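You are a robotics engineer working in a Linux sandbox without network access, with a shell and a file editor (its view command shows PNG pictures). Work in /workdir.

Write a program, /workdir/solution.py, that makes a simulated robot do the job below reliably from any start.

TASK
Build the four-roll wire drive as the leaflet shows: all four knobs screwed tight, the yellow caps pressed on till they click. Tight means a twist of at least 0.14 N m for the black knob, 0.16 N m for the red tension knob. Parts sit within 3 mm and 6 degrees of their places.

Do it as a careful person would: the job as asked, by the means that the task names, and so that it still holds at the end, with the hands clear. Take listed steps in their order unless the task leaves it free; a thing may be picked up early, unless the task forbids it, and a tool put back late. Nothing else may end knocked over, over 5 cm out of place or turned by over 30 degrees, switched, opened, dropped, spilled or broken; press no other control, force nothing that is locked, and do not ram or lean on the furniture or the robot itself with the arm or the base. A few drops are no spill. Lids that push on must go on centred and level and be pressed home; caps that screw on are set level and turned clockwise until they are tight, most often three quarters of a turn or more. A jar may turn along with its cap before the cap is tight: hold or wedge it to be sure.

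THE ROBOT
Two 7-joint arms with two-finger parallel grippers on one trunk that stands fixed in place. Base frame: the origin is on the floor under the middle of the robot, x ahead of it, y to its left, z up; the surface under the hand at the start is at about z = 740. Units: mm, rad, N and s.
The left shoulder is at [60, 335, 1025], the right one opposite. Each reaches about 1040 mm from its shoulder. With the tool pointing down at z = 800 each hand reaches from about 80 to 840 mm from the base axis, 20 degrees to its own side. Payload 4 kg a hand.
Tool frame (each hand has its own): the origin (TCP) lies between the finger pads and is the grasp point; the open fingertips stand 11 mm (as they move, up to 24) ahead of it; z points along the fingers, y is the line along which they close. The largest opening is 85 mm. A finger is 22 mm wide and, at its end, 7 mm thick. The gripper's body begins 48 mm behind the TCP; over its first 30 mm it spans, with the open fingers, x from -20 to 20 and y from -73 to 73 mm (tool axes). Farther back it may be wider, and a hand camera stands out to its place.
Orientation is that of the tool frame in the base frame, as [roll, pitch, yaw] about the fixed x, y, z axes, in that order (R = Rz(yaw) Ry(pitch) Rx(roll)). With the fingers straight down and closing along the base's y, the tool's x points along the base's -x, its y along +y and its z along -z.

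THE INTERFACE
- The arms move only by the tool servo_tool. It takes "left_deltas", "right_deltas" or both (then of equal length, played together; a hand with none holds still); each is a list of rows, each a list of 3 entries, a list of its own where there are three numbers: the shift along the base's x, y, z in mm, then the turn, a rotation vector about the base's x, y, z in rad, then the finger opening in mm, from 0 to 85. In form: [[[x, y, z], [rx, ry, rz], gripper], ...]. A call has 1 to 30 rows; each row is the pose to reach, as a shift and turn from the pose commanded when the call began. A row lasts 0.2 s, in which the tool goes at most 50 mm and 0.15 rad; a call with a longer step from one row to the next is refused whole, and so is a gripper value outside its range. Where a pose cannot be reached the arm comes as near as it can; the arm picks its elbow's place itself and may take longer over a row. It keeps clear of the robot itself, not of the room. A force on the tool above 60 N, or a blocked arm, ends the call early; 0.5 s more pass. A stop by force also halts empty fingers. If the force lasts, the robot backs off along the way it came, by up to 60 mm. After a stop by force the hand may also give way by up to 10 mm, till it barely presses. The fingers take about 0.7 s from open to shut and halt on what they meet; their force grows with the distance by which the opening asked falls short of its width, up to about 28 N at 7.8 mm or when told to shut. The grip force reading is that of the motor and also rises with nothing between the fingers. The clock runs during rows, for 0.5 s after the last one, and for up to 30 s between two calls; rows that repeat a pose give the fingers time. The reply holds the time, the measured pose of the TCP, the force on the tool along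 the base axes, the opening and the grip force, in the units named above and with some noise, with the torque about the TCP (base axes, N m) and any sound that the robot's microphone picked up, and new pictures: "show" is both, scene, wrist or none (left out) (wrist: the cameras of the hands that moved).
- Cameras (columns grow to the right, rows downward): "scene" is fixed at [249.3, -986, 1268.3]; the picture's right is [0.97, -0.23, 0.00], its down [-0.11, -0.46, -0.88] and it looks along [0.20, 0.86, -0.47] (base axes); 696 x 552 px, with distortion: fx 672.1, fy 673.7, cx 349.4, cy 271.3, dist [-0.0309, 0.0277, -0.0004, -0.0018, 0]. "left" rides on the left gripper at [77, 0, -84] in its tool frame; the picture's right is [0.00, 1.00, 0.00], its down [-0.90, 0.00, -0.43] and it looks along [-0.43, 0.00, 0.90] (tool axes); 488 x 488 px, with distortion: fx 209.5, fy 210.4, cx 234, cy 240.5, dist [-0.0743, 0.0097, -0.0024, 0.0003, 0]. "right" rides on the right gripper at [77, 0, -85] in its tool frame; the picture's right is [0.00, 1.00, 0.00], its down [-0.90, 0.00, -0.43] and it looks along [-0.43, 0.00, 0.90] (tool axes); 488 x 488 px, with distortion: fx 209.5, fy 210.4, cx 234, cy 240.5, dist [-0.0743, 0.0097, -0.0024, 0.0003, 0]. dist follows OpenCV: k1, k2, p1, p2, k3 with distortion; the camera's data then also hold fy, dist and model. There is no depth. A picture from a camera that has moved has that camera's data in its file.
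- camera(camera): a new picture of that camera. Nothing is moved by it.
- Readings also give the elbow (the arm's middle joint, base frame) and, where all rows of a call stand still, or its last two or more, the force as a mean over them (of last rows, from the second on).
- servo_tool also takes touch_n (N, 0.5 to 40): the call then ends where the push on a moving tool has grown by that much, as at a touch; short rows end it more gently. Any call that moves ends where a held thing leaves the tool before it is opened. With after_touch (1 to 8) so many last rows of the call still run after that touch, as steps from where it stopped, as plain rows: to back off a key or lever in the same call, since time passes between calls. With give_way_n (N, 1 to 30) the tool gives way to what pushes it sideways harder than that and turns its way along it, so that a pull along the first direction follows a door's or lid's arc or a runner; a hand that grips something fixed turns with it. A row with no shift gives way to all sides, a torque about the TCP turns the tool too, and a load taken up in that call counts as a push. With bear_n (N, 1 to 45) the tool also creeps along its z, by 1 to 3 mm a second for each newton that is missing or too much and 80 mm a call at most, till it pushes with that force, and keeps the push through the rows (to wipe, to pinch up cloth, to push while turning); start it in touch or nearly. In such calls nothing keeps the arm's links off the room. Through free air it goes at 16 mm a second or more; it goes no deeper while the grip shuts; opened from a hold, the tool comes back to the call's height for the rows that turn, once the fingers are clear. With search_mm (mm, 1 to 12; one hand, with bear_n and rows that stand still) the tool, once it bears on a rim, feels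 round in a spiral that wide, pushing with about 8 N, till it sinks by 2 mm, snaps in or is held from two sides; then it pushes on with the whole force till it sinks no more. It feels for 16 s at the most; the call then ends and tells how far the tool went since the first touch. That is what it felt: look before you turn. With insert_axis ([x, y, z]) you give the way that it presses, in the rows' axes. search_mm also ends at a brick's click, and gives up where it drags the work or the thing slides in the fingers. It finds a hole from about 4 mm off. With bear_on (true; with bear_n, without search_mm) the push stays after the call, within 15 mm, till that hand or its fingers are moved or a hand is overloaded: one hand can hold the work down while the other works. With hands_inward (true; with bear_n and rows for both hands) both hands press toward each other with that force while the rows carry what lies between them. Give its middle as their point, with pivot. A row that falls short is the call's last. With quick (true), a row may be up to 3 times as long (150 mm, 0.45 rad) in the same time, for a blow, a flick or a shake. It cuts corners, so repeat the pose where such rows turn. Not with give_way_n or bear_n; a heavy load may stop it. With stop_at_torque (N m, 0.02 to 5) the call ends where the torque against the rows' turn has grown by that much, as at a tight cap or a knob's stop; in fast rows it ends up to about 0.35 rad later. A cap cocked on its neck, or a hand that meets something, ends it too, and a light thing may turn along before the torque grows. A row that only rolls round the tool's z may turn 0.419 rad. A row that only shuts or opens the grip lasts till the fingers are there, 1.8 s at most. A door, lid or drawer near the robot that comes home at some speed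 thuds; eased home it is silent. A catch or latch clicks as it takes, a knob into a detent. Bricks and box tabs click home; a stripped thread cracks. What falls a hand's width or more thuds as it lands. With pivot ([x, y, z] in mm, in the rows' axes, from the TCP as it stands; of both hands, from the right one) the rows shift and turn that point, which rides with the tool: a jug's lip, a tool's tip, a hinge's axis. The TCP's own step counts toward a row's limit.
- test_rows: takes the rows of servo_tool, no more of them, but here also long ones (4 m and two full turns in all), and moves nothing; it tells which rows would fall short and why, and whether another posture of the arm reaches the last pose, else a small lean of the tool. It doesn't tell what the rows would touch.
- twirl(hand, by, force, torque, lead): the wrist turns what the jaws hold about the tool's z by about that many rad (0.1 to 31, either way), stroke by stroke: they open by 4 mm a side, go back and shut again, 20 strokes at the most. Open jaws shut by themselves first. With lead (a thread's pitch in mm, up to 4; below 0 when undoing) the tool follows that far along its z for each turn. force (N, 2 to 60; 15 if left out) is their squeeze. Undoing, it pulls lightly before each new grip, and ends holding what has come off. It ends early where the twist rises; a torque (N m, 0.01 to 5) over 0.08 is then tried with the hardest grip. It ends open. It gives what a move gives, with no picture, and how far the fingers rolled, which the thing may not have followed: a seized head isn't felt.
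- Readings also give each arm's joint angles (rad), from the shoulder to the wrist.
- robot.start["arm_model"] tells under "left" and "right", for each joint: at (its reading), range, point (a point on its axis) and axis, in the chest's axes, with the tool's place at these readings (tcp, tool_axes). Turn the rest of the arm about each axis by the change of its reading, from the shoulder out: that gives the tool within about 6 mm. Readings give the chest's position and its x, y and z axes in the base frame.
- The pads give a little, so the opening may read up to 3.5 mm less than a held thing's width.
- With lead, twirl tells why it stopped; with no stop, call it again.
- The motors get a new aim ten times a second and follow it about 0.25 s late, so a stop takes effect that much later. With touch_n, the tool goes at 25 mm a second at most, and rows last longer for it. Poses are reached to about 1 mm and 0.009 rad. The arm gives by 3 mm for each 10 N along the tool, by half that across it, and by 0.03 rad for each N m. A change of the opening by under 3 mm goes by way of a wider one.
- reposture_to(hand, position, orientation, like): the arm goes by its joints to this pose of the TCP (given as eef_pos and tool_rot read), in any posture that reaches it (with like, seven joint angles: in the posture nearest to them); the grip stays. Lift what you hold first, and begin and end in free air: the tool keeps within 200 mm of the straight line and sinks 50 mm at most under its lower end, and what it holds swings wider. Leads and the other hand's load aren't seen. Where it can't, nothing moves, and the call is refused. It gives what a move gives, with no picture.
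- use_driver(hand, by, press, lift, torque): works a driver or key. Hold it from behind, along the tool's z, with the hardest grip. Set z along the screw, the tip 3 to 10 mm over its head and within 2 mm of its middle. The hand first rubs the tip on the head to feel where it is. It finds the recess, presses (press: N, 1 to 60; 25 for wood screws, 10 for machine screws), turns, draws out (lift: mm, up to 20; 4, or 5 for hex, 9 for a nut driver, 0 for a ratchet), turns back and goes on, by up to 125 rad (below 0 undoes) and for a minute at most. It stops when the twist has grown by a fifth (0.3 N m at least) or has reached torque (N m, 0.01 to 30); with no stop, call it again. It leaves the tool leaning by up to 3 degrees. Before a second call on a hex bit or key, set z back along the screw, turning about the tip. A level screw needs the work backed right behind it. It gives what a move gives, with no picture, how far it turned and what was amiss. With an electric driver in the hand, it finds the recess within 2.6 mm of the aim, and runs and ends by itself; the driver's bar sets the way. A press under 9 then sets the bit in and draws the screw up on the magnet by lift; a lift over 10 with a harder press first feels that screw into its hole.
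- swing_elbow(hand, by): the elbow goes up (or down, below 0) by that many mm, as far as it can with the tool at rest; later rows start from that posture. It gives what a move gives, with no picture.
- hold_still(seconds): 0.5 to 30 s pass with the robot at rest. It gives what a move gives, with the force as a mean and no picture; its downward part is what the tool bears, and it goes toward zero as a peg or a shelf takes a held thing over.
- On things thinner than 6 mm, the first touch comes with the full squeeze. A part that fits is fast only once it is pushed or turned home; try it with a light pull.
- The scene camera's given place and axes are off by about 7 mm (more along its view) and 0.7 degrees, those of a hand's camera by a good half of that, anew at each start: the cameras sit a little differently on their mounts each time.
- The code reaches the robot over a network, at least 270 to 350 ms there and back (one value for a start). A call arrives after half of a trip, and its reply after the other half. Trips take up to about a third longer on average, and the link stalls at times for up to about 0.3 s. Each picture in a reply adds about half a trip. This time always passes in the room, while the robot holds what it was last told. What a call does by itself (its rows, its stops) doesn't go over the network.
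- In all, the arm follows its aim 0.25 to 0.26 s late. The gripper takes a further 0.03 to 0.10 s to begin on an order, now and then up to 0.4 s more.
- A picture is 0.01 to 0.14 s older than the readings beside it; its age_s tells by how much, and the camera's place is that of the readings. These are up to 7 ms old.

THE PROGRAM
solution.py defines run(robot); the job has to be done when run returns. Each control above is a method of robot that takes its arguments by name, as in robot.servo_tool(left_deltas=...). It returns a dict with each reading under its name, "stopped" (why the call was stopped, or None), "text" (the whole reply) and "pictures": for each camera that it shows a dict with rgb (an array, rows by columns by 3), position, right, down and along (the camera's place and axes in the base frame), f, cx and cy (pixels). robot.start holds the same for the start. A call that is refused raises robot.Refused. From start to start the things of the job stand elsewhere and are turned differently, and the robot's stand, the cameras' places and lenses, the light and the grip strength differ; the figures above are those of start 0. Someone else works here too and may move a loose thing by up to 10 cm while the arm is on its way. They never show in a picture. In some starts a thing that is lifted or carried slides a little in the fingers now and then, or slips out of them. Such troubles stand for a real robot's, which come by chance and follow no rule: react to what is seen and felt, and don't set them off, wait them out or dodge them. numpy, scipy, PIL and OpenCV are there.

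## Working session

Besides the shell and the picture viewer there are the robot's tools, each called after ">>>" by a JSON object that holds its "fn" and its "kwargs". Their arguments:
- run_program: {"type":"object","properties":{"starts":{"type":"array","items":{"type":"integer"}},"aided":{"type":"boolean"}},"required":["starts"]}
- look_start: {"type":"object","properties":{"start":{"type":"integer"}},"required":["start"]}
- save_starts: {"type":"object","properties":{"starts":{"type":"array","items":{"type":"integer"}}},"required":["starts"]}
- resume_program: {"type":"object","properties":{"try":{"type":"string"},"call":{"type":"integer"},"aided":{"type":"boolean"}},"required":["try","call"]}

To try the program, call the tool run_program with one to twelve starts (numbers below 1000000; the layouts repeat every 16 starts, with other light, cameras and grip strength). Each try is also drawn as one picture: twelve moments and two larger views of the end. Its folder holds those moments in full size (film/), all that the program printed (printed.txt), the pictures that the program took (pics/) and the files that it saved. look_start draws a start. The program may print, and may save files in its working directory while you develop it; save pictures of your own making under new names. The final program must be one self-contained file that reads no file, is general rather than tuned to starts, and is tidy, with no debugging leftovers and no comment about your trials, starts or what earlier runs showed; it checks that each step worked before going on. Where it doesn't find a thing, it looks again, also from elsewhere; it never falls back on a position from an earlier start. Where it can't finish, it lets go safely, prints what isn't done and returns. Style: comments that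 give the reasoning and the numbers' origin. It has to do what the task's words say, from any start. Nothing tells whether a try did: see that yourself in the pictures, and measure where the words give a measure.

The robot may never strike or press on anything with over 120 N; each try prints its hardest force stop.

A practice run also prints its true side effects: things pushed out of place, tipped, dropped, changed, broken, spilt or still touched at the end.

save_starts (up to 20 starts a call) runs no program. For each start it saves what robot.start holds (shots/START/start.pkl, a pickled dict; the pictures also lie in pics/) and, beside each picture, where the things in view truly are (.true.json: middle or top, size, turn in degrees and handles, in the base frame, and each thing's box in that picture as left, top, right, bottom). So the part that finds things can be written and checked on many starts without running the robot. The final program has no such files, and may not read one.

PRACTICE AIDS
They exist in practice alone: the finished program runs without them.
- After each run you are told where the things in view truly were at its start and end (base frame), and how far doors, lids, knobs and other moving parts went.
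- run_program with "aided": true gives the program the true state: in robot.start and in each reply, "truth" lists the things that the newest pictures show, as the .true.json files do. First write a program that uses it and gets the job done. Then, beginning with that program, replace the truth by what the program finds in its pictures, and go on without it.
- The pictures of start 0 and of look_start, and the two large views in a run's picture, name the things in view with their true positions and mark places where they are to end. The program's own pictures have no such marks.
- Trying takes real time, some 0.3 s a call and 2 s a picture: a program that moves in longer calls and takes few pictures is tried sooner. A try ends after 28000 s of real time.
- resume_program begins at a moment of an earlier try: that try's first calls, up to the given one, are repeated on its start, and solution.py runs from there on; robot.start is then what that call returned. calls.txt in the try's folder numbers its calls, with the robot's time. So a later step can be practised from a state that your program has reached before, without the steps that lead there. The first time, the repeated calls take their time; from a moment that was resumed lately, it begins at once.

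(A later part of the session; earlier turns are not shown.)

>>> {"fn": "run_program", "kwargs": {"starts": [3036,3037,3038,3039,3040,3041,3042,3043,3044,3045,3046,3047]}}

```text
start 3036: the program ran to its end; ended at 848 s after 239 calls; force stops 0; side effects: none; picture: runs/029_start3036/film.png
truly, at the start (base frame, mm): brass pinion middle [371.0, 64.0, 756.0], turned -36.0 degrees; white wire guide middle [584.0, -298.0, 768.0], turned 93.0 degrees; white gear middle [628.0, 127.0, 756.0], turned -45.0 degrees; grooved drive roll middle [490.0, 315.0, 756.0], turned 70.0 degrees; pressure arm middle [596.0, 297.0, 767.0], turned 36.0 degrees; black pressure roll middle [382.0, 293.0, 756.0], turned -24.0 degrees; brass wire guide middle [487.0, 205.0, 768.0], turned -83.0 degrees; white gear middle [584.0, -361.0, 756.0], turned 76.0 degrees; grooved drive roll middle [628.0, -129.0, 756.0], turned 3.0 degrees; pressure arm middle [391.0, -424.0, 767.0], turned 5.0 degrees; black pressure roll middle [479.0, -286.0, 756.0], turned 144.0 degrees; brass wire guide middle [685.0, -349.0, 758.0], turned 10.0 degrees; black knob middle [466.0, 102.0, 762.0], turned -105.0 degrees; yellow axle cap middle [660.0, -37.0, 758.0], turned 154.0 degrees; red tension knob middle [448.0, 150.0, 773.0], turned -170.0 degrees; black knob middle [426.0, -77.0, 762.0], turned 85.0 degrees
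truly, at the end (base frame, mm): brass pinion middle [512.0, -59.0, 806.0], turned -65.0 degrees; white wire guide middle [545.0, -59.0, 818.0], turned 90.0 degrees; white gear middle [525.0, -14.0, 806.0], turned -75.0 degrees; grooved drive roll middle [525.0, -14.0, 818.0], turned 11.0 degrees; pressure arm middle [566.0, -1.0, 817.0], turned 90.0 degrees; black pressure roll middle [566.0, -15.0, 818.0], turned 38.0 degrees; brass wire guide middle [546.0, 22.0, 818.0], turned -90.0 degrees; white gear middle [525.0, -105.0, 806.0], turned 31.0 degrees; grooved drive roll middle [525.0, -105.0, 818.0], turned 93.0 degrees; pressure arm middle [566.0, -119.0, 817.0], turned -90.0 degrees; black pressure roll middle [566.0, -105.0, 818.0], turned 173.0 degrees; brass wire guide middle [546.0, -141.0, 818.0], turned 90.0 degrees; black knob middle [525.0, -15.0, 836.0], turned -89.0 degrees; yellow axle cap middle [566.0, -15.0, 832.0], turned 140.0 degrees; red tension knob middle [566.0, 45.0, 835.0], turned -141.0 degrees; black knob middle [525.0, -105.0, 836.0], turned 152.0 degrees
The wire drive is built.

start 3037: the program ran to its end; ended at 1013 s after 286 calls; force stops 0; side effects: none; picture: runs/029_start3037/film.png
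truly, at the start (base frame, mm): brass pinion middle [458.0, -62.0, 756.0], turned 93.0 degrees; white wire guide middle [397.0, 208.0, 768.0], turned -105.0 degrees; white gear middle [698.0, 147.0, 756.0], turned 38.0 degrees; grooved drive roll middle [373.0, 6.0, 751.0], turned -57.0 degrees; pressure arm middle [729.0, 291.0, 766.0], turned 0.0 degrees; black pressure roll middle [547.0, 260.0, 756.0], turned -46.0 degrees; brass wire guide middle [459.0, 177.0, 768.0], turned 118.0 degrees; white gear middle [689.0, -73.0, 756.0], turned 178.0 degrees; grooved drive roll middle [658.0, -362.0, 756.0], turned 149.0 degrees; pressure arm middle [677.0, -287.0, 767.0], turned -157.0 degrees; black pressure roll middle [383.0, -325.0, 753.0], turned 147.0 degrees; brass wire guide middle [423.0, 146.0, 768.0], turned 16.0 degrees; black knob middle [747.0, 50.0, 753.0], turned 89.0 degrees; yellow axle cap middle [601.0, 378.0, 748.0], turned -165.0 degrees; red tension knob middle [593.0, 127.0, 773.0], turned 80.0 degrees; black knob middle [468.0, -171.0, 762.0], turned -119.0 degrees
truly, at the end (base frame, mm): brass pinion middle [561.0, -60.0, 806.0], turned 74.0 degrees; white wire guide middle [595.0, -60.0, 818.0], turned -91.0 degrees; white gear middle [575.0, -15.0, 806.0], turned 68.0 degrees; grooved drive roll middle [574.0, -15.0, 818.0], turned -59.0 degrees; pressure arm middle [615.0, -1.0, 817.0], turned 89.0 degrees; black pressure roll middle [615.0, -16.0, 818.0], turned -92.0 degrees; brass wire guide middle [596.0, 22.0, 818.0], turned 89.0 degrees; white gear middle [573.0, -105.0, 806.0], turned -107.0 degrees; grooved drive roll middle [574.0, -105.0, 818.0], turned -167.0 degrees; pressure arm middle [614.0, -120.0, 817.0], turned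 -90.0 degrees; black pressure roll middle [614.0, -106.0, 818.0], turned 146.0 degrees; brass wire guide middle [594.0, -143.0, 818.0], turned 90.0 degrees; black knob middle [574.0, -15.0, 836.0], turned 88.0 degrees; yellow axle cap middle [615.0, -15.0, 832.0], turned 114.0 degrees; red tension knob middle [616.0, 43.0, 835.0], turned 65.0 degrees; black knob middle [574.0, -105.0, 836.0], turned -73.0 degrees
The wire drive is built.

start 3038: the program ran to its end; ended at 985 s after 273 calls; force stops 0; side effects: none; picture: runs/029_start3038/film.png
truly, at the start (base frame, mm): brass pinion middle [277.0, 210.0, 756.0], turned -103.0 degrees; white wire guide middle [229.0, -72.0, 758.0], turned -112.0 degrees; white gear middle [419.0, 429.0, 746.0], turned 164.0 degrees; grooved drive roll middle [535.0, 373.0, 756.0], turned -11.0 degrees; pressure arm middle [287.0, 324.0, 767.0], turned -7.0 degrees; black pressure roll middle [516.0, 151.0, 756.0], turned -87.0 degrees; brass wire guide middle [365.0, 199.0, 768.0], turned 25.0 degrees; white gear middle [365.0, -359.0, 756.0], turned -117.0 degrees; grooved drive roll middle [476.0, -199.0, 756.0], turned -153.0 degrees; pressure arm middle [466.0, -370.0, 767.0], turned 149.0 degrees; black pressure roll middle [252.0, -227.0, 756.0], turned -61.0 degrees; brass wire guide middle [343.0, 89.0, 768.0], turned -34.0 degrees; black knob middle [215.0, 145.0, 752.0], turned -152.0 degrees; yellow axle cap middle [518.0, 83.0, 758.0], turned 125.0 degrees; red tension knob middle [408.0, 320.0, 773.0], turned -172.0 degrees; black knob middle [216.0, -149.0, 753.0], turned -85.0 degrees
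truly, at the end (base frame, mm): brass pinion middle [411.0, -10.0, 806.0], turned -137.0 degrees; white wire guide middle [446.0, -10.0, 818.0], turned -90.0 degrees; white gear middle [425.0, 35.0, 806.0], turned 150.0 degrees; grooved drive roll middle [425.0, 35.0, 818.0], turned -73.0 degrees; pressure arm middle [466.0, 49.0, 817.0], turned 90.0 degrees; black pressure roll middle [465.0, 35.0, 818.0], turned -16.0 degrees; brass wire guide middle [446.0, 72.0, 818.0], turned 90.0 degrees; white gear middle [425.0, -55.0, 806.0], turned -73.0 degrees; grooved drive roll middle [425.0, -55.0, 818.0], turned -137.0 degrees; pressure arm middle [465.0, -69.0, 817.0], turned -90.0 degrees; black pressure roll middle [465.0, -55.0, 818.0], turned -14.0 degrees; brass wire guide middle [446.0, -92.0, 818.0], turned -90.0 degrees; black knob middle [425.0, 35.0, 836.0], turned -41.0 degrees; yellow axle cap middle [466.0, 35.0, 832.0], turned 125.0 degrees; red tension knob middle [466.0, 94.0, 835.0], turned -158.0 degrees; black knob middle [425.0, -55.0, 836.0], turned 60.0 degrees
white gear: it is no longer where it was seen
The wire drive is built.

start 3039: the program ran to its end; ended at 1020 s after 275 calls; force stops 0; side effects: none; picture: runs/029_start3039/film.png
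truly, at the start (base frame, mm): brass pinion middle [588.0, -297.0, 756.0], turned 121.0 degrees; white wire guide middle [646.0, -152.0, 768.0], turned -158.0 degrees; white gear middle [547.0, 207.0, 756.0], turned 165.0 degrees; grooved drive roll middle [639.0, 271.0, 756.0], turned 150.0 degrees; pressure arm middle [375.0, 190.0, 767.0], turned -168.0 degrees; black pressure roll middle [432.0, -24.0, 756.0], turned 55.0 degrees; brass wire guide middle [396.0, 148.0, 768.0], turned 15.0 degrees; white gear middle [759.0, -362.0, 746.0], turned 143.0 degrees; grooved drive roll middle [486.0, -280.0, 756.0], turned -178.0 degrees; pressure arm middle [517.0, -494.0, 767.0], turned 128.0 degrees; black pressure roll middle [374.0, -156.0, 756.0], turned -34.0 degrees; brass wire guide middle [325.0, -144.0, 758.0], turned 91.0 degrees; black knob middle [532.0, 56.0, 762.0], turned -92.0 degrees; yellow axle cap middle [628.0, 110.0, 758.0], turned 120.0 degrees; red tension knob middle [697.0, 50.0, 751.0], turned 94.0 degrees; black knob middle [464.0, -338.0, 762.0], turned 108.0 degrees
truly, at the end (base frame, mm): brass pinion middle [510.0, -111.0, 806.0], turned 152.0 degrees; white wire guide middle [544.0, -110.0, 818.0], turned -89.0 degrees; white gear middle [523.0, -66.0, 806.0], turned -151.0 degrees; grooved drive roll middle [523.0, -66.0, 818.0], turned 91.0 degrees; pressure arm middle [564.0, -51.0, 817.0], turned 90.0 degrees; black pressure roll middle [564.0, -66.0, 818.0], turned 73.0 degrees; brass wire guide middle [543.0, -28.0, 818.0], turned 90.0 degrees; white gear middle [524.0, -156.0, 806.0], turned 159.0 degrees; grooved drive roll middle [523.0, -155.0, 818.0], turned 166.0 degrees; pressure arm middle [564.0, -170.0, 817.0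], turned -90.0 degrees; black pressure roll middle [564.0, -156.0, 818.0], turned -65.0 degrees; brass wire guide middle [545.0, -193.0, 818.0], turned 90.0 degrees; black knob middle [523.0, -65.0, 837.0], turned -61.0 degrees; yellow axle cap middle [564.0, -65.0, 832.0], turned 90.0 degrees; red tension knob middle [564.0, -6.0, 835.0], turned 97.0 degrees; black knob middle [524.0, -155.0, 837.0], turned -175.0 degrees
white gear: the fingers did not close on it as they should
The wire drive is built.

start 3040: the program ran to its end; ended at 904 s after 267 calls; force stops 0; side effects: none; picture: runs/029_start3040/film.png
truly, at the start (base frame, mm): brass pinion middle [378.0, -41.0, 756.0], turned 178.0 degrees; white wire guide middle [410.0, 99.0, 768.0], turned 102.0 degrees; white gear middle [589.0, 196.0, 756.0], turned 36.0 degrees; grooved drive roll middle [372.0, -144.0, 756.0], turned 147.0 degrees; pressure arm middle [560.0, 310.0, 767.0], turned 71.0 degrees; black pressure roll middle [274.0, 91.0, 751.0], turned -28.0 degrees; brass wire guide middle [372.0, 321.0, 768.0], turned -176.0 degrees; white gear middle [459.0, -495.0, 746.0], turned 171.0 degrees; grooved drive roll middle [546.0, -342.0, 756.0], turned 87.0 degrees; pressure arm middle [572.0, -478.0, 763.0], turned -151.0 degrees; black pressure roll middle [440.0, -397.0, 756.0], turned -8.0 degrees; brass wire guide middle [295.0, -303.0, 768.0], turned 177.0 degrees; black knob middle [300.0, 206.0, 762.0], turned -150.0 degrees; yellow axle cap middle [264.0, -99.0, 748.0], turned -125.0 degrees; red tension knob middle [330.0, 72.0, 773.0], turned 109.0 degrees; black knob middle [272.0, -199.0, 753.0], turned 90.0 degrees
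truly, at the end (base frame, mm): brass pinion middle [461.0, -60.0, 806.0], turned 118.0 degrees; white wire guide middle [495.0, -60.0, 818.0], turned 90.0 degrees; white gear middle [474.0, -15.0, 806.0], turned 67.0 degrees; grooved drive roll middle [474.0, -15.0, 818.0], turned -153.0 degrees; pressure arm middle [515.0, -1.0, 817.0], turned 90.0 degrees; black pressure roll middle [515.0, -15.0, 818.0], turned -41.0 degrees; brass wire guide middle [495.0, 23.0, 818.0], turned -90.0 degrees; white gear middle [474.0, -104.0, 806.0], turned -143.0 degrees; grooved drive roll middle [475.0, -105.0, 818.0], turned 133.0 degrees; pressure arm middle [516.0, -119.0, 817.0], turned -90.0 degrees; black pressure roll middle [515.0, -105.0, 818.0], turned 39.0 degrees; brass wire guide middle [495.0, -142.0, 818.0], turned 90.0 degrees; black knob middle [474.0, -15.0, 836.0], turned -133.0 degrees; yellow axle cap middle [515.0, -15.0, 832.0], turned -141.0 degrees; red tension knob middle [515.0, 44.0, 835.0], turned 124.0 degrees; black knob middle [475.0, -105.0, 836.0], turned 138.0 degrees
The wire drive is built.

start 3041: the program ran to its end; ended at 859 s after 252 calls; force stops 0; side effects: none; picture: runs/029_start3041/film.png
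truly, at the start (base frame, mm): brass pinion middle [353.0, -153.0, 756.0], turned -117.0 degrees; white wire guide middle [385.0, -379.0, 768.0], turned 45.0 degrees; white gear middle [655.0, 327.0, 746.0], turned -94.0 degrees; grooved drive roll middle [424.0, 243.0, 756.0], turned -139.0 degrees; pressure arm middle [514.0, 79.0, 767.0], turned 170.0 degrees; black pressure roll middle [370.0, 122.0, 756.0], turned -114.0 degrees; brass wire guide middle [414.0, 66.0, 768.0], turned 152.0 degrees; white gear middle [641.0, -279.0, 756.0], turned 110.0 degrees; grooved drive roll middle [414.0, -288.0, 756.0], turned -20.0 degrees; pressure arm middle [445.0, -507.0, 766.0], turned 87.0 degrees; black pressure roll middle [506.0, -549.0, 746.0], turned 47.0 degrees; brass wire guide middle [554.0, -455.0, 768.0], turned 162.0 degrees; black knob middle [365.0, 190.0, 762.0], turned -163.0 degrees; yellow axle cap middle [667.0, -154.0, 758.0], turned 65.0 degrees; red tension knob middle [515.0, 129.0, 773.0], turned -20.0 degrees; black knob middle [408.0, -191.0, 762.0], turned -85.0 degrees
truly, at the end (base frame, mm): brass pinion middle [512.0, -110.0, 806.0], turned -105.0 degrees; white wire guide middle [546.0, -110.0, 818.0], turned 90.0 degrees; white gear middle [525.0, -65.0, 806.0], turned -109.0 degrees; grooved drive roll middle [525.0, -65.0, 818.0], turned -154.0 degrees; pressure arm middle [566.0, -51.0, 817.0], turned 90.0 degrees; black pressure roll middle [566.0, -65.0, 818.0], turned -71.0 degrees; brass wire guide middle [546.0, -27.0, 818.0], turned 90.0 degrees; white gear middle [525.0, -155.0, 806.0], turned 129.0 degrees; grooved drive roll middle [526.0, -155.0, 818.0], turned -50.0 degrees; pressure arm middle [566.0, -169.0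, 817.0], turned -90.0 degrees; black pressure roll middle [566.0, -155.0, 818.0], turned 123.0 degrees; brass wire guide middle [546.0, -192.0, 818.0], turned 90.0 degrees; black knob middle [525.0, -65.0, 837.0], turned -78.0 degrees; yellow axle cap middle [566.0, -65.0, 832.0], turned 80.0 degrees; red tension knob middle [566.0, -6.0, 835.0], turned -16.0 degrees; black knob middle [525.0, -155.0, 836.0], turned -57.0 degrees
The wire drive is built.

start 3042: the program ran to its end; ended at 856 s after 238 calls; force stops 0; side effects: none; picture: runs/029_start3042/film.png
truly, at the start (base frame, mm): brass pinion middle [423.0, -232.0, 756.0], turned 41.0 degrees; white wire guide middle [672.0, 175.0, 768.0], turned -73.0 degrees; white gear middle [444.0, 158.0, 756.0], turned 88.0 degrees; grooved drive roll middle [381.0, 95.0, 753.0], turned -102.0 degrees; pressure arm middle [589.0, 243.0, 767.0], turned 88.0 degrees; black pressure roll middle [446.0, 79.0, 756.0], turned 173.0 degrees; brass wire guide middle [492.0, 101.0, 768.0], turned 164.0 degrees; white gear middle [655.0, -238.0, 756.0], turned 33.0 degrees; grooved drive roll middle [568.0, -195.0, 756.0], turned 91.0 degrees; pressure arm middle [704.0, -346.0, 767.0], turned -178.0 degrees; black pressure roll middle [491.0, -344.0, 756.0], turned -41.0 degrees; brass wire guide middle [597.0, -375.0, 758.0], turned 132.0 degrees; black knob middle [666.0, 255.0, 762.0], turned -80.0 degrees; yellow axle cap middle [601.0, 362.0, 758.0], turned -88.0 degrees; red tension knob middle [361.0, 244.0, 763.0], turned -130.0 degrees; black knob middle [574.0, -267.0, 762.0], turned 26.0 degrees
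truly, at the end (base frame, mm): brass pinion middle [561.0, 40.0, 806.0], turned 90.0 degrees; white wire guide middle [595.0, 40.0, 818.0], turned -90.0 degrees; white gear middle [575.0, 85.0, 806.0], turned 58.0 degrees; grooved drive roll middle [574.0, 85.0, 818.0], turned -44.0 degrees; pressure arm middle [616.0, 99.0, 817.0], turned 90.0 degrees; black pressure roll middle [616.0, 85.0, 818.0], turned 141.0 degrees; brass wire guide middle [595.0, 122.0, 818.0], turned 90.0 degrees; white gear middle [575.0, -5.0, 806.0], turned 63.0 degrees; grooved drive roll middle [575.0, -4.0, 818.0], turned 120.0 degrees; pressure arm middle [616.0, -19.0, 817.0], turned -90.0 degrees; black pressure roll middle [616.0, -5.0, 818.0], turned -43.0 degrees; brass wire guide middle [596.0, -42.0, 818.0], turned 90.0 degrees; black knob middle [575.0, 85.0, 837.0], turned -50.0 degrees; yellow axle cap middle [616.0, 85.0, 832.0], turned -132.0 degrees; red tension knob middle [616.0, 144.0, 835.0], turned -105.0 degrees; black knob middle [575.0, -5.0, 836.0], turned 82.0 degrees
The wire drive is built.

start 3043: the program ran to its end; ended at 977 s after 324 calls; force stops 0; side effects: none; picture: runs/029_start3043/film.png
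truly, at the start (base frame, mm): brass pinion middle [457.0, 220.0, 756.0], turned 171.0 degrees; white wire guide middle [389.0, -376.0, 768.0], turned -146.0 degrees; white gear middle [578.0, 60.0, 756.0], turned -179.0 degrees; grooved drive roll middle [524.0, 207.0, 756.0], turned -137.0 degrees; pressure arm middle [626.0, 122.0, 767.0], turned 173.0 degrees; black pressure roll middle [420.0, 71.0, 756.0], turned -88.0 degrees; brass wire guide middle [664.0, 193.0, 768.0], turned -64.0 degrees; white gear middle [659.0, -134.0, 756.0], turned 79.0 degrees; grooved drive roll middle [626.0, -597.0, 746.0], turned 48.0 degrees; pressure arm middle [383.0, -518.0, 767.0], turned 160.0 degrees; black pressure roll middle [374.0, -236.0, 756.0], turned -109.0 degrees; brass wire guide middle [452.0, -327.0, 768.0], turned -16.0 degrees; black knob middle [312.0, 134.0, 753.0], turned 78.0 degrees; yellow axle cap middle [445.0, -157.0, 758.0], turned 164.0 degrees; red tension knob middle [666.0, 8.0, 773.0], turned -157.0 degrees; black knob middle [318.0, -338.0, 752.0], turned 166.0 degrees
truly, at the end (base frame, mm): brass pinion middle [511.0, -160.0, 806.0], turned -132.0 degrees; white wire guide middle [544.0, -160.0, 818.0], turned -90.0 degrees; white gear middle [524.0, -114.0, 806.0], turned 150.0 degrees; grooved drive roll middle [525.0, -115.0, 818.0], turned -92.0 degrees; pressure arm middle [565.0, -101.0, 817.0], turned 90.0 degrees; black pressure roll middle [565.0, -115.0, 818.0], turned -137.0 degrees; brass wire guide middle [545.0, -78.0, 818.0], turned -90.0 degrees; white gear middle [524.0, -205.0, 806.0], turned 79.0 degrees; grooved drive roll middle [524.0, -205.0, 818.0], turned 75.0 degrees; pressure arm middle [565.0, -219.0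, 817.0], turned -90.0 degrees; black pressure roll middle [564.0, -205.0, 818.0], turned -134.0 degrees; brass wire guide middle [544.0, -242.0, 818.0], turned -90.0 degrees; black knob middle [524.0, -115.0, 836.0], turned 179.0 degrees; yellow axle cap middle [565.0, -115.0, 832.0], turned 164.0 degrees; red tension knob middle [565.0, -56.0, 835.0], turned 178.0 degrees; black knob middle [524.0, -205.0, 837.0], turned -168.0 degrees
The wire drive is built.

start 3044: the program ran to its end; ended at 1043 s after 330 calls; force stops 0; side effects: none; picture: runs/029_start3044/film.png
truly, at the start (base frame, mm): brass pinion middle [386.0, -193.0, 755.0], turned -152.0 degrees; white wire guide middle [372.0, -108.0, 758.0], turned 46.0 degrees; white gear middle [582.0, 343.0, 756.0], turned 66.0 degrees; grooved drive roll middle [702.0, 157.0, 756.0], turned -145.0 degrees; pressure arm middle [511.0, 303.0, 767.0], turned 73.0 degrees; black pressure roll middle [379.0, 312.0, 752.0], turned -129.0 degrees; brass wire guide middle [472.0, -109.0, 768.0], turned 82.0 degrees; white gear middle [697.0, -55.0, 756.0], turned 151.0 degrees; grooved drive roll middle [446.0, -34.0, 756.0], turned -154.0 degrees; pressure arm middle [649.0, -255.0, 767.0], turned -90.0 degrees; black pressure roll middle [667.0, -360.0, 752.0], turned -37.0 degrees; brass wire guide middle [415.0, 26.0, 768.0], turned -179.0 degrees; black knob middle [771.0, 299.0, 752.0], turned -132.0 degrees; yellow axle cap middle [700.0, 379.0, 758.0], turned -107.0 degrees; red tension knob middle [658.0, 467.0, 763.0], turned -38.0 degrees; black knob middle [747.0, -165.0, 753.0], turned -86.0 degrees
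truly, at the end (base frame, mm): brass pinion middle [561.0, 41.0, 806.0], turned -97.0 degrees; white wire guide middle [596.0, 40.0, 818.0], turned 90.0 degrees; white gear middle [575.0, 86.0, 806.0], turned 110.0 degrees; grooved drive roll middle [575.0, 86.0, 818.0], turned -115.0 degrees; pressure arm middle [616.0, 100.0, 817.0], turned 90.0 degrees; black pressure roll middle [615.0, 86.0, 818.0], turned -131.0 degrees; brass wire guide middle [596.0, -42.0, 818.0], turned 90.0 degrees; white gear middle [575.0, -4.0, 806.0], turned -149.0 degrees; grooved drive roll middle [575.0, -4.0, 818.0], turned -139.0 degrees; pressure arm middle [616.0, -19.0, 817.0], turned -90.0 degrees; black pressure roll middle [616.0, -5.0, 818.0], turned -94.0 degrees; brass wire guide middle [596.0, 123.0, 818.0], turned -90.0 degrees; black knob middle [575.0, 86.0, 836.0], turned 25.0 degrees; yellow axle cap middle [616.0, 86.0, 832.0], turned -152.0 degrees; red tension knob middle [616.0, 145.0, 835.0], turned -16.0 degrees; black knob middle [575.0, -4.0, 837.0], turned 60.0 degrees
The wire drive is built.

start 3045: the program ran to its end; ended at 875 s after 260 calls; force stops 0; side effects: none; picture: runs/029_start3045/film.png
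truly, at the start (base frame, mm): brass pinion middle [553.0, 37.0, 756.0], turned 51.0 degrees; white wire guide middle [263.0, -230.0, 768.0], turned 110.0 degrees; white gear middle [576.0, 261.0, 754.0], turned 132.0 degrees; grooved drive roll middle [246.0, 311.0, 756.0], turned 38.0 degrees; pressure arm middle [525.0, 406.0, 764.0], turned 106.0 degrees; black pressure roll middle [391.0, 396.0, 751.0], turned -94.0 degrees; brass wire guide middle [425.0, 155.0, 768.0], turned -108.0 degrees; white gear middle [324.0, -221.0, 756.0], turned 58.0 degrees; grooved drive roll middle [406.0, -433.0, 746.0], turned 66.0 degrees; pressure arm middle [491.0, -380.0, 767.0], turned 54.0 degrees; black pressure roll middle [324.0, -365.0, 756.0], turned 88.0 degrees; brass wire guide middle [252.0, -68.0, 768.0], turned -117.0 degrees; black knob middle [593.0, -27.0, 753.0], turned -92.0 degrees; yellow axle cap middle [279.0, -9.0, 758.0], turned 17.0 degrees; red tension knob middle [418.0, 338.0, 773.0], turned -167.0 degrees; black knob middle [403.0, -241.0, 762.0], turned -163.0 degrees
truly, at the end (base frame, mm): brass pinion middle [411.0, -10.0, 806.0], turned 97.0 degrees; white wire guide middle [446.0, -10.0, 818.0], turned 90.0 degrees; white gear middle [425.0, 35.0, 806.0], turned -178.0 degrees; grooved drive roll middle [425.0, 35.0, 818.0], turned -8.0 degrees; pressure arm middle [465.0, 49.0, 817.0], turned 90.0 degrees; black pressure roll middle [465.0, 35.0, 818.0], turned -41.0 degrees; brass wire guide middle [445.0, 73.0, 818.0], turned -90.0 degrees; white gear middle [425.0, -55.0, 806.0], turned 88.0 degrees; grooved drive roll middle [425.0, -55.0, 818.0], turned 80.0 degrees; pressure arm middle [465.0, -68.0, 817.0], turned -90.0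 degrees; black pressure roll middle [465.0, -54.0, 818.0], turned 122.0 degrees; brass wire guide middle [445.0, -91.0, 818.0], turned -90.0 degrees; black knob middle [425.0, 35.0, 836.0], turned -145.0 degrees; yellow axle cap middle [465.0, -54.0, 832.0], turned -14.0 degrees; red tension knob middle [466.0, 94.0, 835.0], turned -138.0 degrees; black knob middle [425.0, -55.0, 836.0], turned -134.0 degrees
The wire drive is built.

start 3046: the program ran to its end; ended at 865 s after 237 calls; force stops 0; side effects: none; picture: runs/029_start3046/film.png
truly, at the start (base frame, mm): brass pinion middle [247.0, -243.0, 756.0], turned -26.0 degrees; white wire guide middle [221.0, -187.0, 758.0], turned -90.0 degrees; white gear middle [382.0, 188.0, 756.0], turned 68.0 degrees; grooved drive roll middle [526.0, 265.0, 756.0], turned 81.0 degrees; pressure arm middle [579.0, 352.0, 766.0], turned -160.0 degrees; black pressure roll middle [384.0, 261.0, 756.0], turned 29.0 degrees; brass wire guide middle [261.0, -126.0, 768.0], turned 35.0 degrees; white gear middle [455.0, -187.0, 756.0], turned 16.0 degrees; grooved drive roll middle [543.0, -77.0, 756.0], turned 116.0 degrees; pressure arm middle [317.0, -234.0, 767.0], turned 71.0 degrees; black pressure roll middle [449.0, -456.0, 746.0], turned -109.0 degrees; brass wire guide middle [310.0, -13.0, 768.0], turned -120.0 degrees; black knob middle [216.0, 134.0, 752.0], turned -137.0 degrees; yellow axle cap middle [432.0, 309.0, 758.0], turned -88.0 degrees; red tension knob middle [288.0, 144.0, 773.0], turned 106.0 degrees; black knob middle [587.0, -259.0, 752.0], turned -121.0 degrees
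truly, at the end (base frame, mm): brass pinion middle [412.0, -9.0, 806.0], turned -25.0 degrees; white wire guide middle [445.0, -9.0, 818.0], turned -90.0 degrees; white gear middle [425.0, 35.0, 806.0], turned 53.0 degrees; grooved drive roll middle [425.0, 36.0, 818.0], turned 51.0 degrees; pressure arm middle [466.0, 50.0, 817.0], turned 90.0 degrees; black pressure roll middle [466.0, 36.0, 818.0], turned -14.0 degrees; brass wire guide middle [447.0, -91.0, 818.0], turned 90.0 degrees; white gear middle [425.0, -55.0, 806.0], turned 31.0 degrees; grooved drive roll middle [426.0, -54.0, 818.0], turned 176.0 degrees; pressure arm middle [467.0, -69.0, 817.0], turned -90.0 degrees; black pressure roll middle [467.0, -55.0, 818.0], turned -155.0 degrees; brass wire guide middle [445.0, 72.0, 818.0], turned -90.0 degrees; black knob middle [425.0, 35.0, 836.0], turned -27.0 degrees; yellow axle cap middle [466.0, 36.0, 832.0], turned -132.0 degrees; red tension knob middle [465.0, 95.0, 835.0], turned 140.0 degrees; black knob middle [426.0, -55.0, 836.0], turned -74.0 degrees
The wire drive is built.

start 3047: the program ran to its end; ended at 912 s after 261 calls; force stops 0; side effects: none; picture: runs/029_start3047/film.png
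truly, at the start (base frame, mm): brass pinion middle [272.0, -178.0, 756.0], turned -52.0 degrees; white wire guide middle [528.0, 89.0, 768.0], turned 142.0 degrees; white gear middle [310.0, 304.0, 756.0], turned 89.0 degrees; grooved drive roll middle [227.0, 43.0, 752.0], turned -68.0 degrees; pressure arm middle [369.0, 417.0, 767.0], turned -158.0 degrees; black pressure roll middle [223.0, 281.0, 751.0], turned -104.0 degrees; brass wire guide middle [549.0, 379.0, 768.0], turned 109.0 degrees; white gear middle [552.0, -36.0, 756.0], turned -154.0 degrees; grooved drive roll middle [374.0, -313.0, 756.0], turned -178.0 degrees; pressure arm middle [380.0, -187.0, 767.0], turned 152.0 degrees; black pressure roll middle [229.0, -107.0, 752.0], turned -166.0 degrees; brass wire guide middle [291.0, 105.0, 768.0], turned 139.0 degrees; black knob middle [335.0, 74.0, 762.0], turned -154.0 degrees; yellow axle cap middle [285.0, 193.0, 758.0], turned 0.0 degrees; red tension knob middle [480.0, 382.0, 773.0], turned -58.0 degrees; black knob middle [338.0, -114.0, 762.0], turned 19.0 degrees
truly, at the end (base frame, mm): brass pinion middle [410.0, 40.0, 806.0], turned -9.0 degrees; white wire guide middle [445.0, 40.0, 818.0], turned 90.0 degrees; white gear middle [424.0, 85.0, 806.0], turned 59.0 degrees; grooved drive roll middle [424.0, 85.0, 818.0], turned -125.0 degrees; pressure arm middle [465.0, 99.0, 817.0], turned 90.0 degrees; black pressure roll middle [464.0, 85.0, 818.0], turned -81.0 degrees; brass wire guide middle [445.0, 122.0, 818.0], turned 90.0 degrees; white gear middle [424.0, -5.0, 806.0], turned -107.0 degrees; grooved drive roll middle [424.0, -5.0, 818.0], turned 152.0 degrees; pressure arm middle [465.0, -19.0, 817.0], turned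 -90.0 degrees; black pressure roll middle [465.0, -5.0, 818.0], turned -179.0 degrees; brass wire guide middle [445.0, -42.0, 818.0], turned 90.0 degrees; black knob middle [424.0, 85.0, 836.0], turned -129.0 degrees; yellow axle cap middle [465.0, 85.0, 832.0], turned -30.0 degrees; red tension knob middle [465.0, 144.0, 835.0], turned -39.0 degrees; black knob middle [424.0, -5.0, 837.0], turned 74.0 degrees
The wire drive is built.
```

```bash
cd /workdir/dev; ls; cat build.sh; python3 sm.py 029 | grep -v SLID | head -150
```

```text
SOL
before.txt
benches.pkl
build.sh
cache.py
col.py
cols.pkl
det.sh
drops.pkl
e1.py
e2.py
e3.py
e4.py
e5.py
e6.py
e7.py
e8.py
ed.py
ex1.py
ex10.py
ex11.py
ex12.py
ex2.py
ex3.py
ex4.py
ex5.py
ex6.py
ex7.py
ex8.py
ex9.py
fit2.py
fit3.py
fitplate.py
head.py
hook.py
lg.sh
lib0.py
mkbench.py
mkdrops.py
mkres.py
mont.py
mos.pkl
o1.txt
o2.txt
o3.txt
off.py
parts.pkl
parts0.pkl
parts6.pkl
paths.pkl
plate0.pkl
plate1.pkl
sm.py
src
src_v010
src_v014
src_v016
src_v022
src_v023
src_v024
src_v025
src_v028
src_v029
st.sh
t_a.py
t_awk.py
t_cal.py
t_cap.py
t_col.py
t_col2.py
t_col3.py
t_col4.py
t_det.py
t_dis.py
t_drop.py
t_e.py
t_elb.py
t_elb2.py
t_end.py
t_end2.py
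t_far.py
t_fin.py
t_h.py
t_h2.py
t_ik.py
t_ik2.py
t_ik3.py
t_leaf.py
t_m.py
t_mc.py
t_mc1.py
t_mc2.py
t_mos.py
t_pl.py
t_plan.py
t_px.py
t_r.py
t_real.py
t_rev.py
t_rise.py
t_sat.py
t_sh.py
t_slip.py
t_start.py
t_stray.py
t_trk.py
t_v.py
t_x.py
#!/bin/bash
# usage: build.sh [extra files...]  -> solution.py with the harness;  build.sh final -> clean
cd /workdir/dev
if [ "$1" = final ]; then cat src/*.py | grep -v '# DEV$' > ../solution.py; else cat src/*.py "$@" hook.py > ../solution.py; fi
python3 -m py_compile ../solution.py && wc -l ../solution.py
== 029_start3036
  tw 8 0.23 0.21 0.23  tw 8 0.25 0.29 0.32  tw 6 0.16 0.27 0.3  END 239 847.7s/2172
== 029_start3037
  45 165.7s brass wire guide | placed rise inf 0.74 0.20
  48 174.9s brass wire guide | PRESS -0.2
  58 209.9s white wire guide | placed rise inf 0.93 0.22
  61 219.0s white wire guide | PRESS -0.2
  tw 8 0.25 0.18 0.27  tw 6 0.25 0.2 0.27  tw 10 0.23 0.28 0.27  tw 8 0.22 0.26 0.25  END 286 1012.4s/2353
== 029_start3038
  7 48.3s white gear | review 0.00 0.08
  7 48.3s white gear | SETBACK it is no longer where it was seen
  tw 9 0.26 0.16 0.37  tw 8 0.26 0.21 0.49  tw 9 0.26 0.29 0.25  tw 9 0.25 0.27 0.22  267 954.0s red tension knob | placed rise -2.2 0.95 0.74
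  END 273 985.3s/2444
== 029_start3039
  11 64.3s white gear | SETBACK the fingers did not close on it as they should
  tw 5 0.25 0.2 0.26  tw 4 0.21 0.23 0.28  tw 8 0.22 0.17 0.34  tw 11 0.32 0.28 0.22  END 275 1020.0s/2407
== 029_start3040
  79 260.6s grooved drive roll | placed rise 2.2 0.94 0.51
  tw 6 0.22 0.23 0.27  tw 14 0.23 0.16 0.57  tw 7 0.23 0.23 0.29  tw 10 0.33 0.25 0.23  END 267 904.0s/2185
== 029_start3041
  51 174.9s white wire guide | placed rise inf 0.93 0.29
  54 184.1s white wire guide | PRESS -0.1
  tw 5 0.22 0.21 0.25  tw 7 0.23 0.25 0.27  tw 7 0.2 0.26 0.31  tw 13 0.28 0.17 0.38  END 252 858.4s/2213
== 029_start3042
  79 257.2s grooved drive roll | placed rise 2.2 0.94 0.33
  tw 5 0.23 0.24 0.25  tw 4 0.2 0.23 0.24  tw 9 0.27 0.19 0.31  tw 10 0.2 0.24 0.36  END 238 855.5s/2082
== 029_start3043
  tw 9 0.16 0.21 0.34  tw 5 0.21 0.24 0.23  tw 36 0.18 0.24 0.18  tw 36 0.17 0.12 0.17  END 324 977.1s/2383
== 029_start3044
  tw 5 0.2 0.23 0.26  tw 36 0.17 0.16 0.16  tw 36 0.23 0.21 0.22  END 330 1043.0s/2384
== 029_start3045
  88 272.7s black pressure roll | placed rise 2.1 0.90 0.67
  tw 3 0.24 0.24 0.26  tw 7 0.19 0.23 0.25  tw 8 0.25 0.27 0.27  tw 8 0.13 0.31 0.3  END 260 875.0s/2131
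== 029_start3046
  tw 3 0.09 0.37 0.52  tw 5 0.24 0.27 0.22  tw 7 0.18 0.25 0.3  tw 9 0.26 0.21 0.28  END 237 864.4s/2141
== 029_start3047
  80 280.1s grooved drive roll | placed rise -0.4 0.99 0.32
  tw 8 0.21 0.23 0.23  tw 4 0.24 0.18 0.29  tw 8 0.26 0.16 0.32  tw 9 0.22 0.26 0.33  END 261 911.8s/2274
```

```bash
cd /workdir; cat dev/sm.py; ls; ls tries 2>/dev/null | tail -15
```

```text
import sys,re,glob
for run in sys.argv[1:]:
  for d in sorted(glob.glob(f'/workdir/runs/{run}*')):
    print('==',d.split('/')[-1]); cur=''; last=''; cnt=0
    for l in open(d+'/log.txt'):
        l=re.sub(r' +',' ',l.rstrip().replace('[ ','[').replace('np.float64',''))
        if l.startswith(' ') and l.split()[0].isdigit(): last=' '.join(l.split()[:2])
        if l.startswith('====='): cur=' '.join(l.split('[')[0].split()[1:])
        m=re.search(r'd=\[(.*?)\]',l); off=m and max(abs(float(x)) for x in m.group(1).split())>2 and cur.split()[-1] in l
        w=l.split()[0] if l.split() else ''
        show=off or w in('SETBACK','PRESS','REFUSED','Traceback','STRAY','PINCH','SWEEP','review','DROP','DROPS','TRACK','TOPPLED','SIDESTEP') or 'Error' in l or 'SLID' in l or 'heard' in l and 'snap' not in l or w=='left' and float(l.split()[1])>2.5 or w=='stock' and not l.endswith('18 []') or 'out of reach' in l or w=='placed' and (abs(float(l.split()[2]))>2 or float(l.split()[4])<0.33)
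        if w=='twists': v=l.split('[')[1].strip(']').split(); print('  tw',len(v),*v[-3:],end='')
        if w=='final' and '-f' in sys.argv: print(l.replace('(','').replace(')',''))
        if show and (cnt:=cnt+1)<60: print(' ',last.split('/')[0],cur,'|',l[:140])
    print('  END',last)
__pycache__
dev
pics
runs
shots
show_truth.py
solution.py
start0
```

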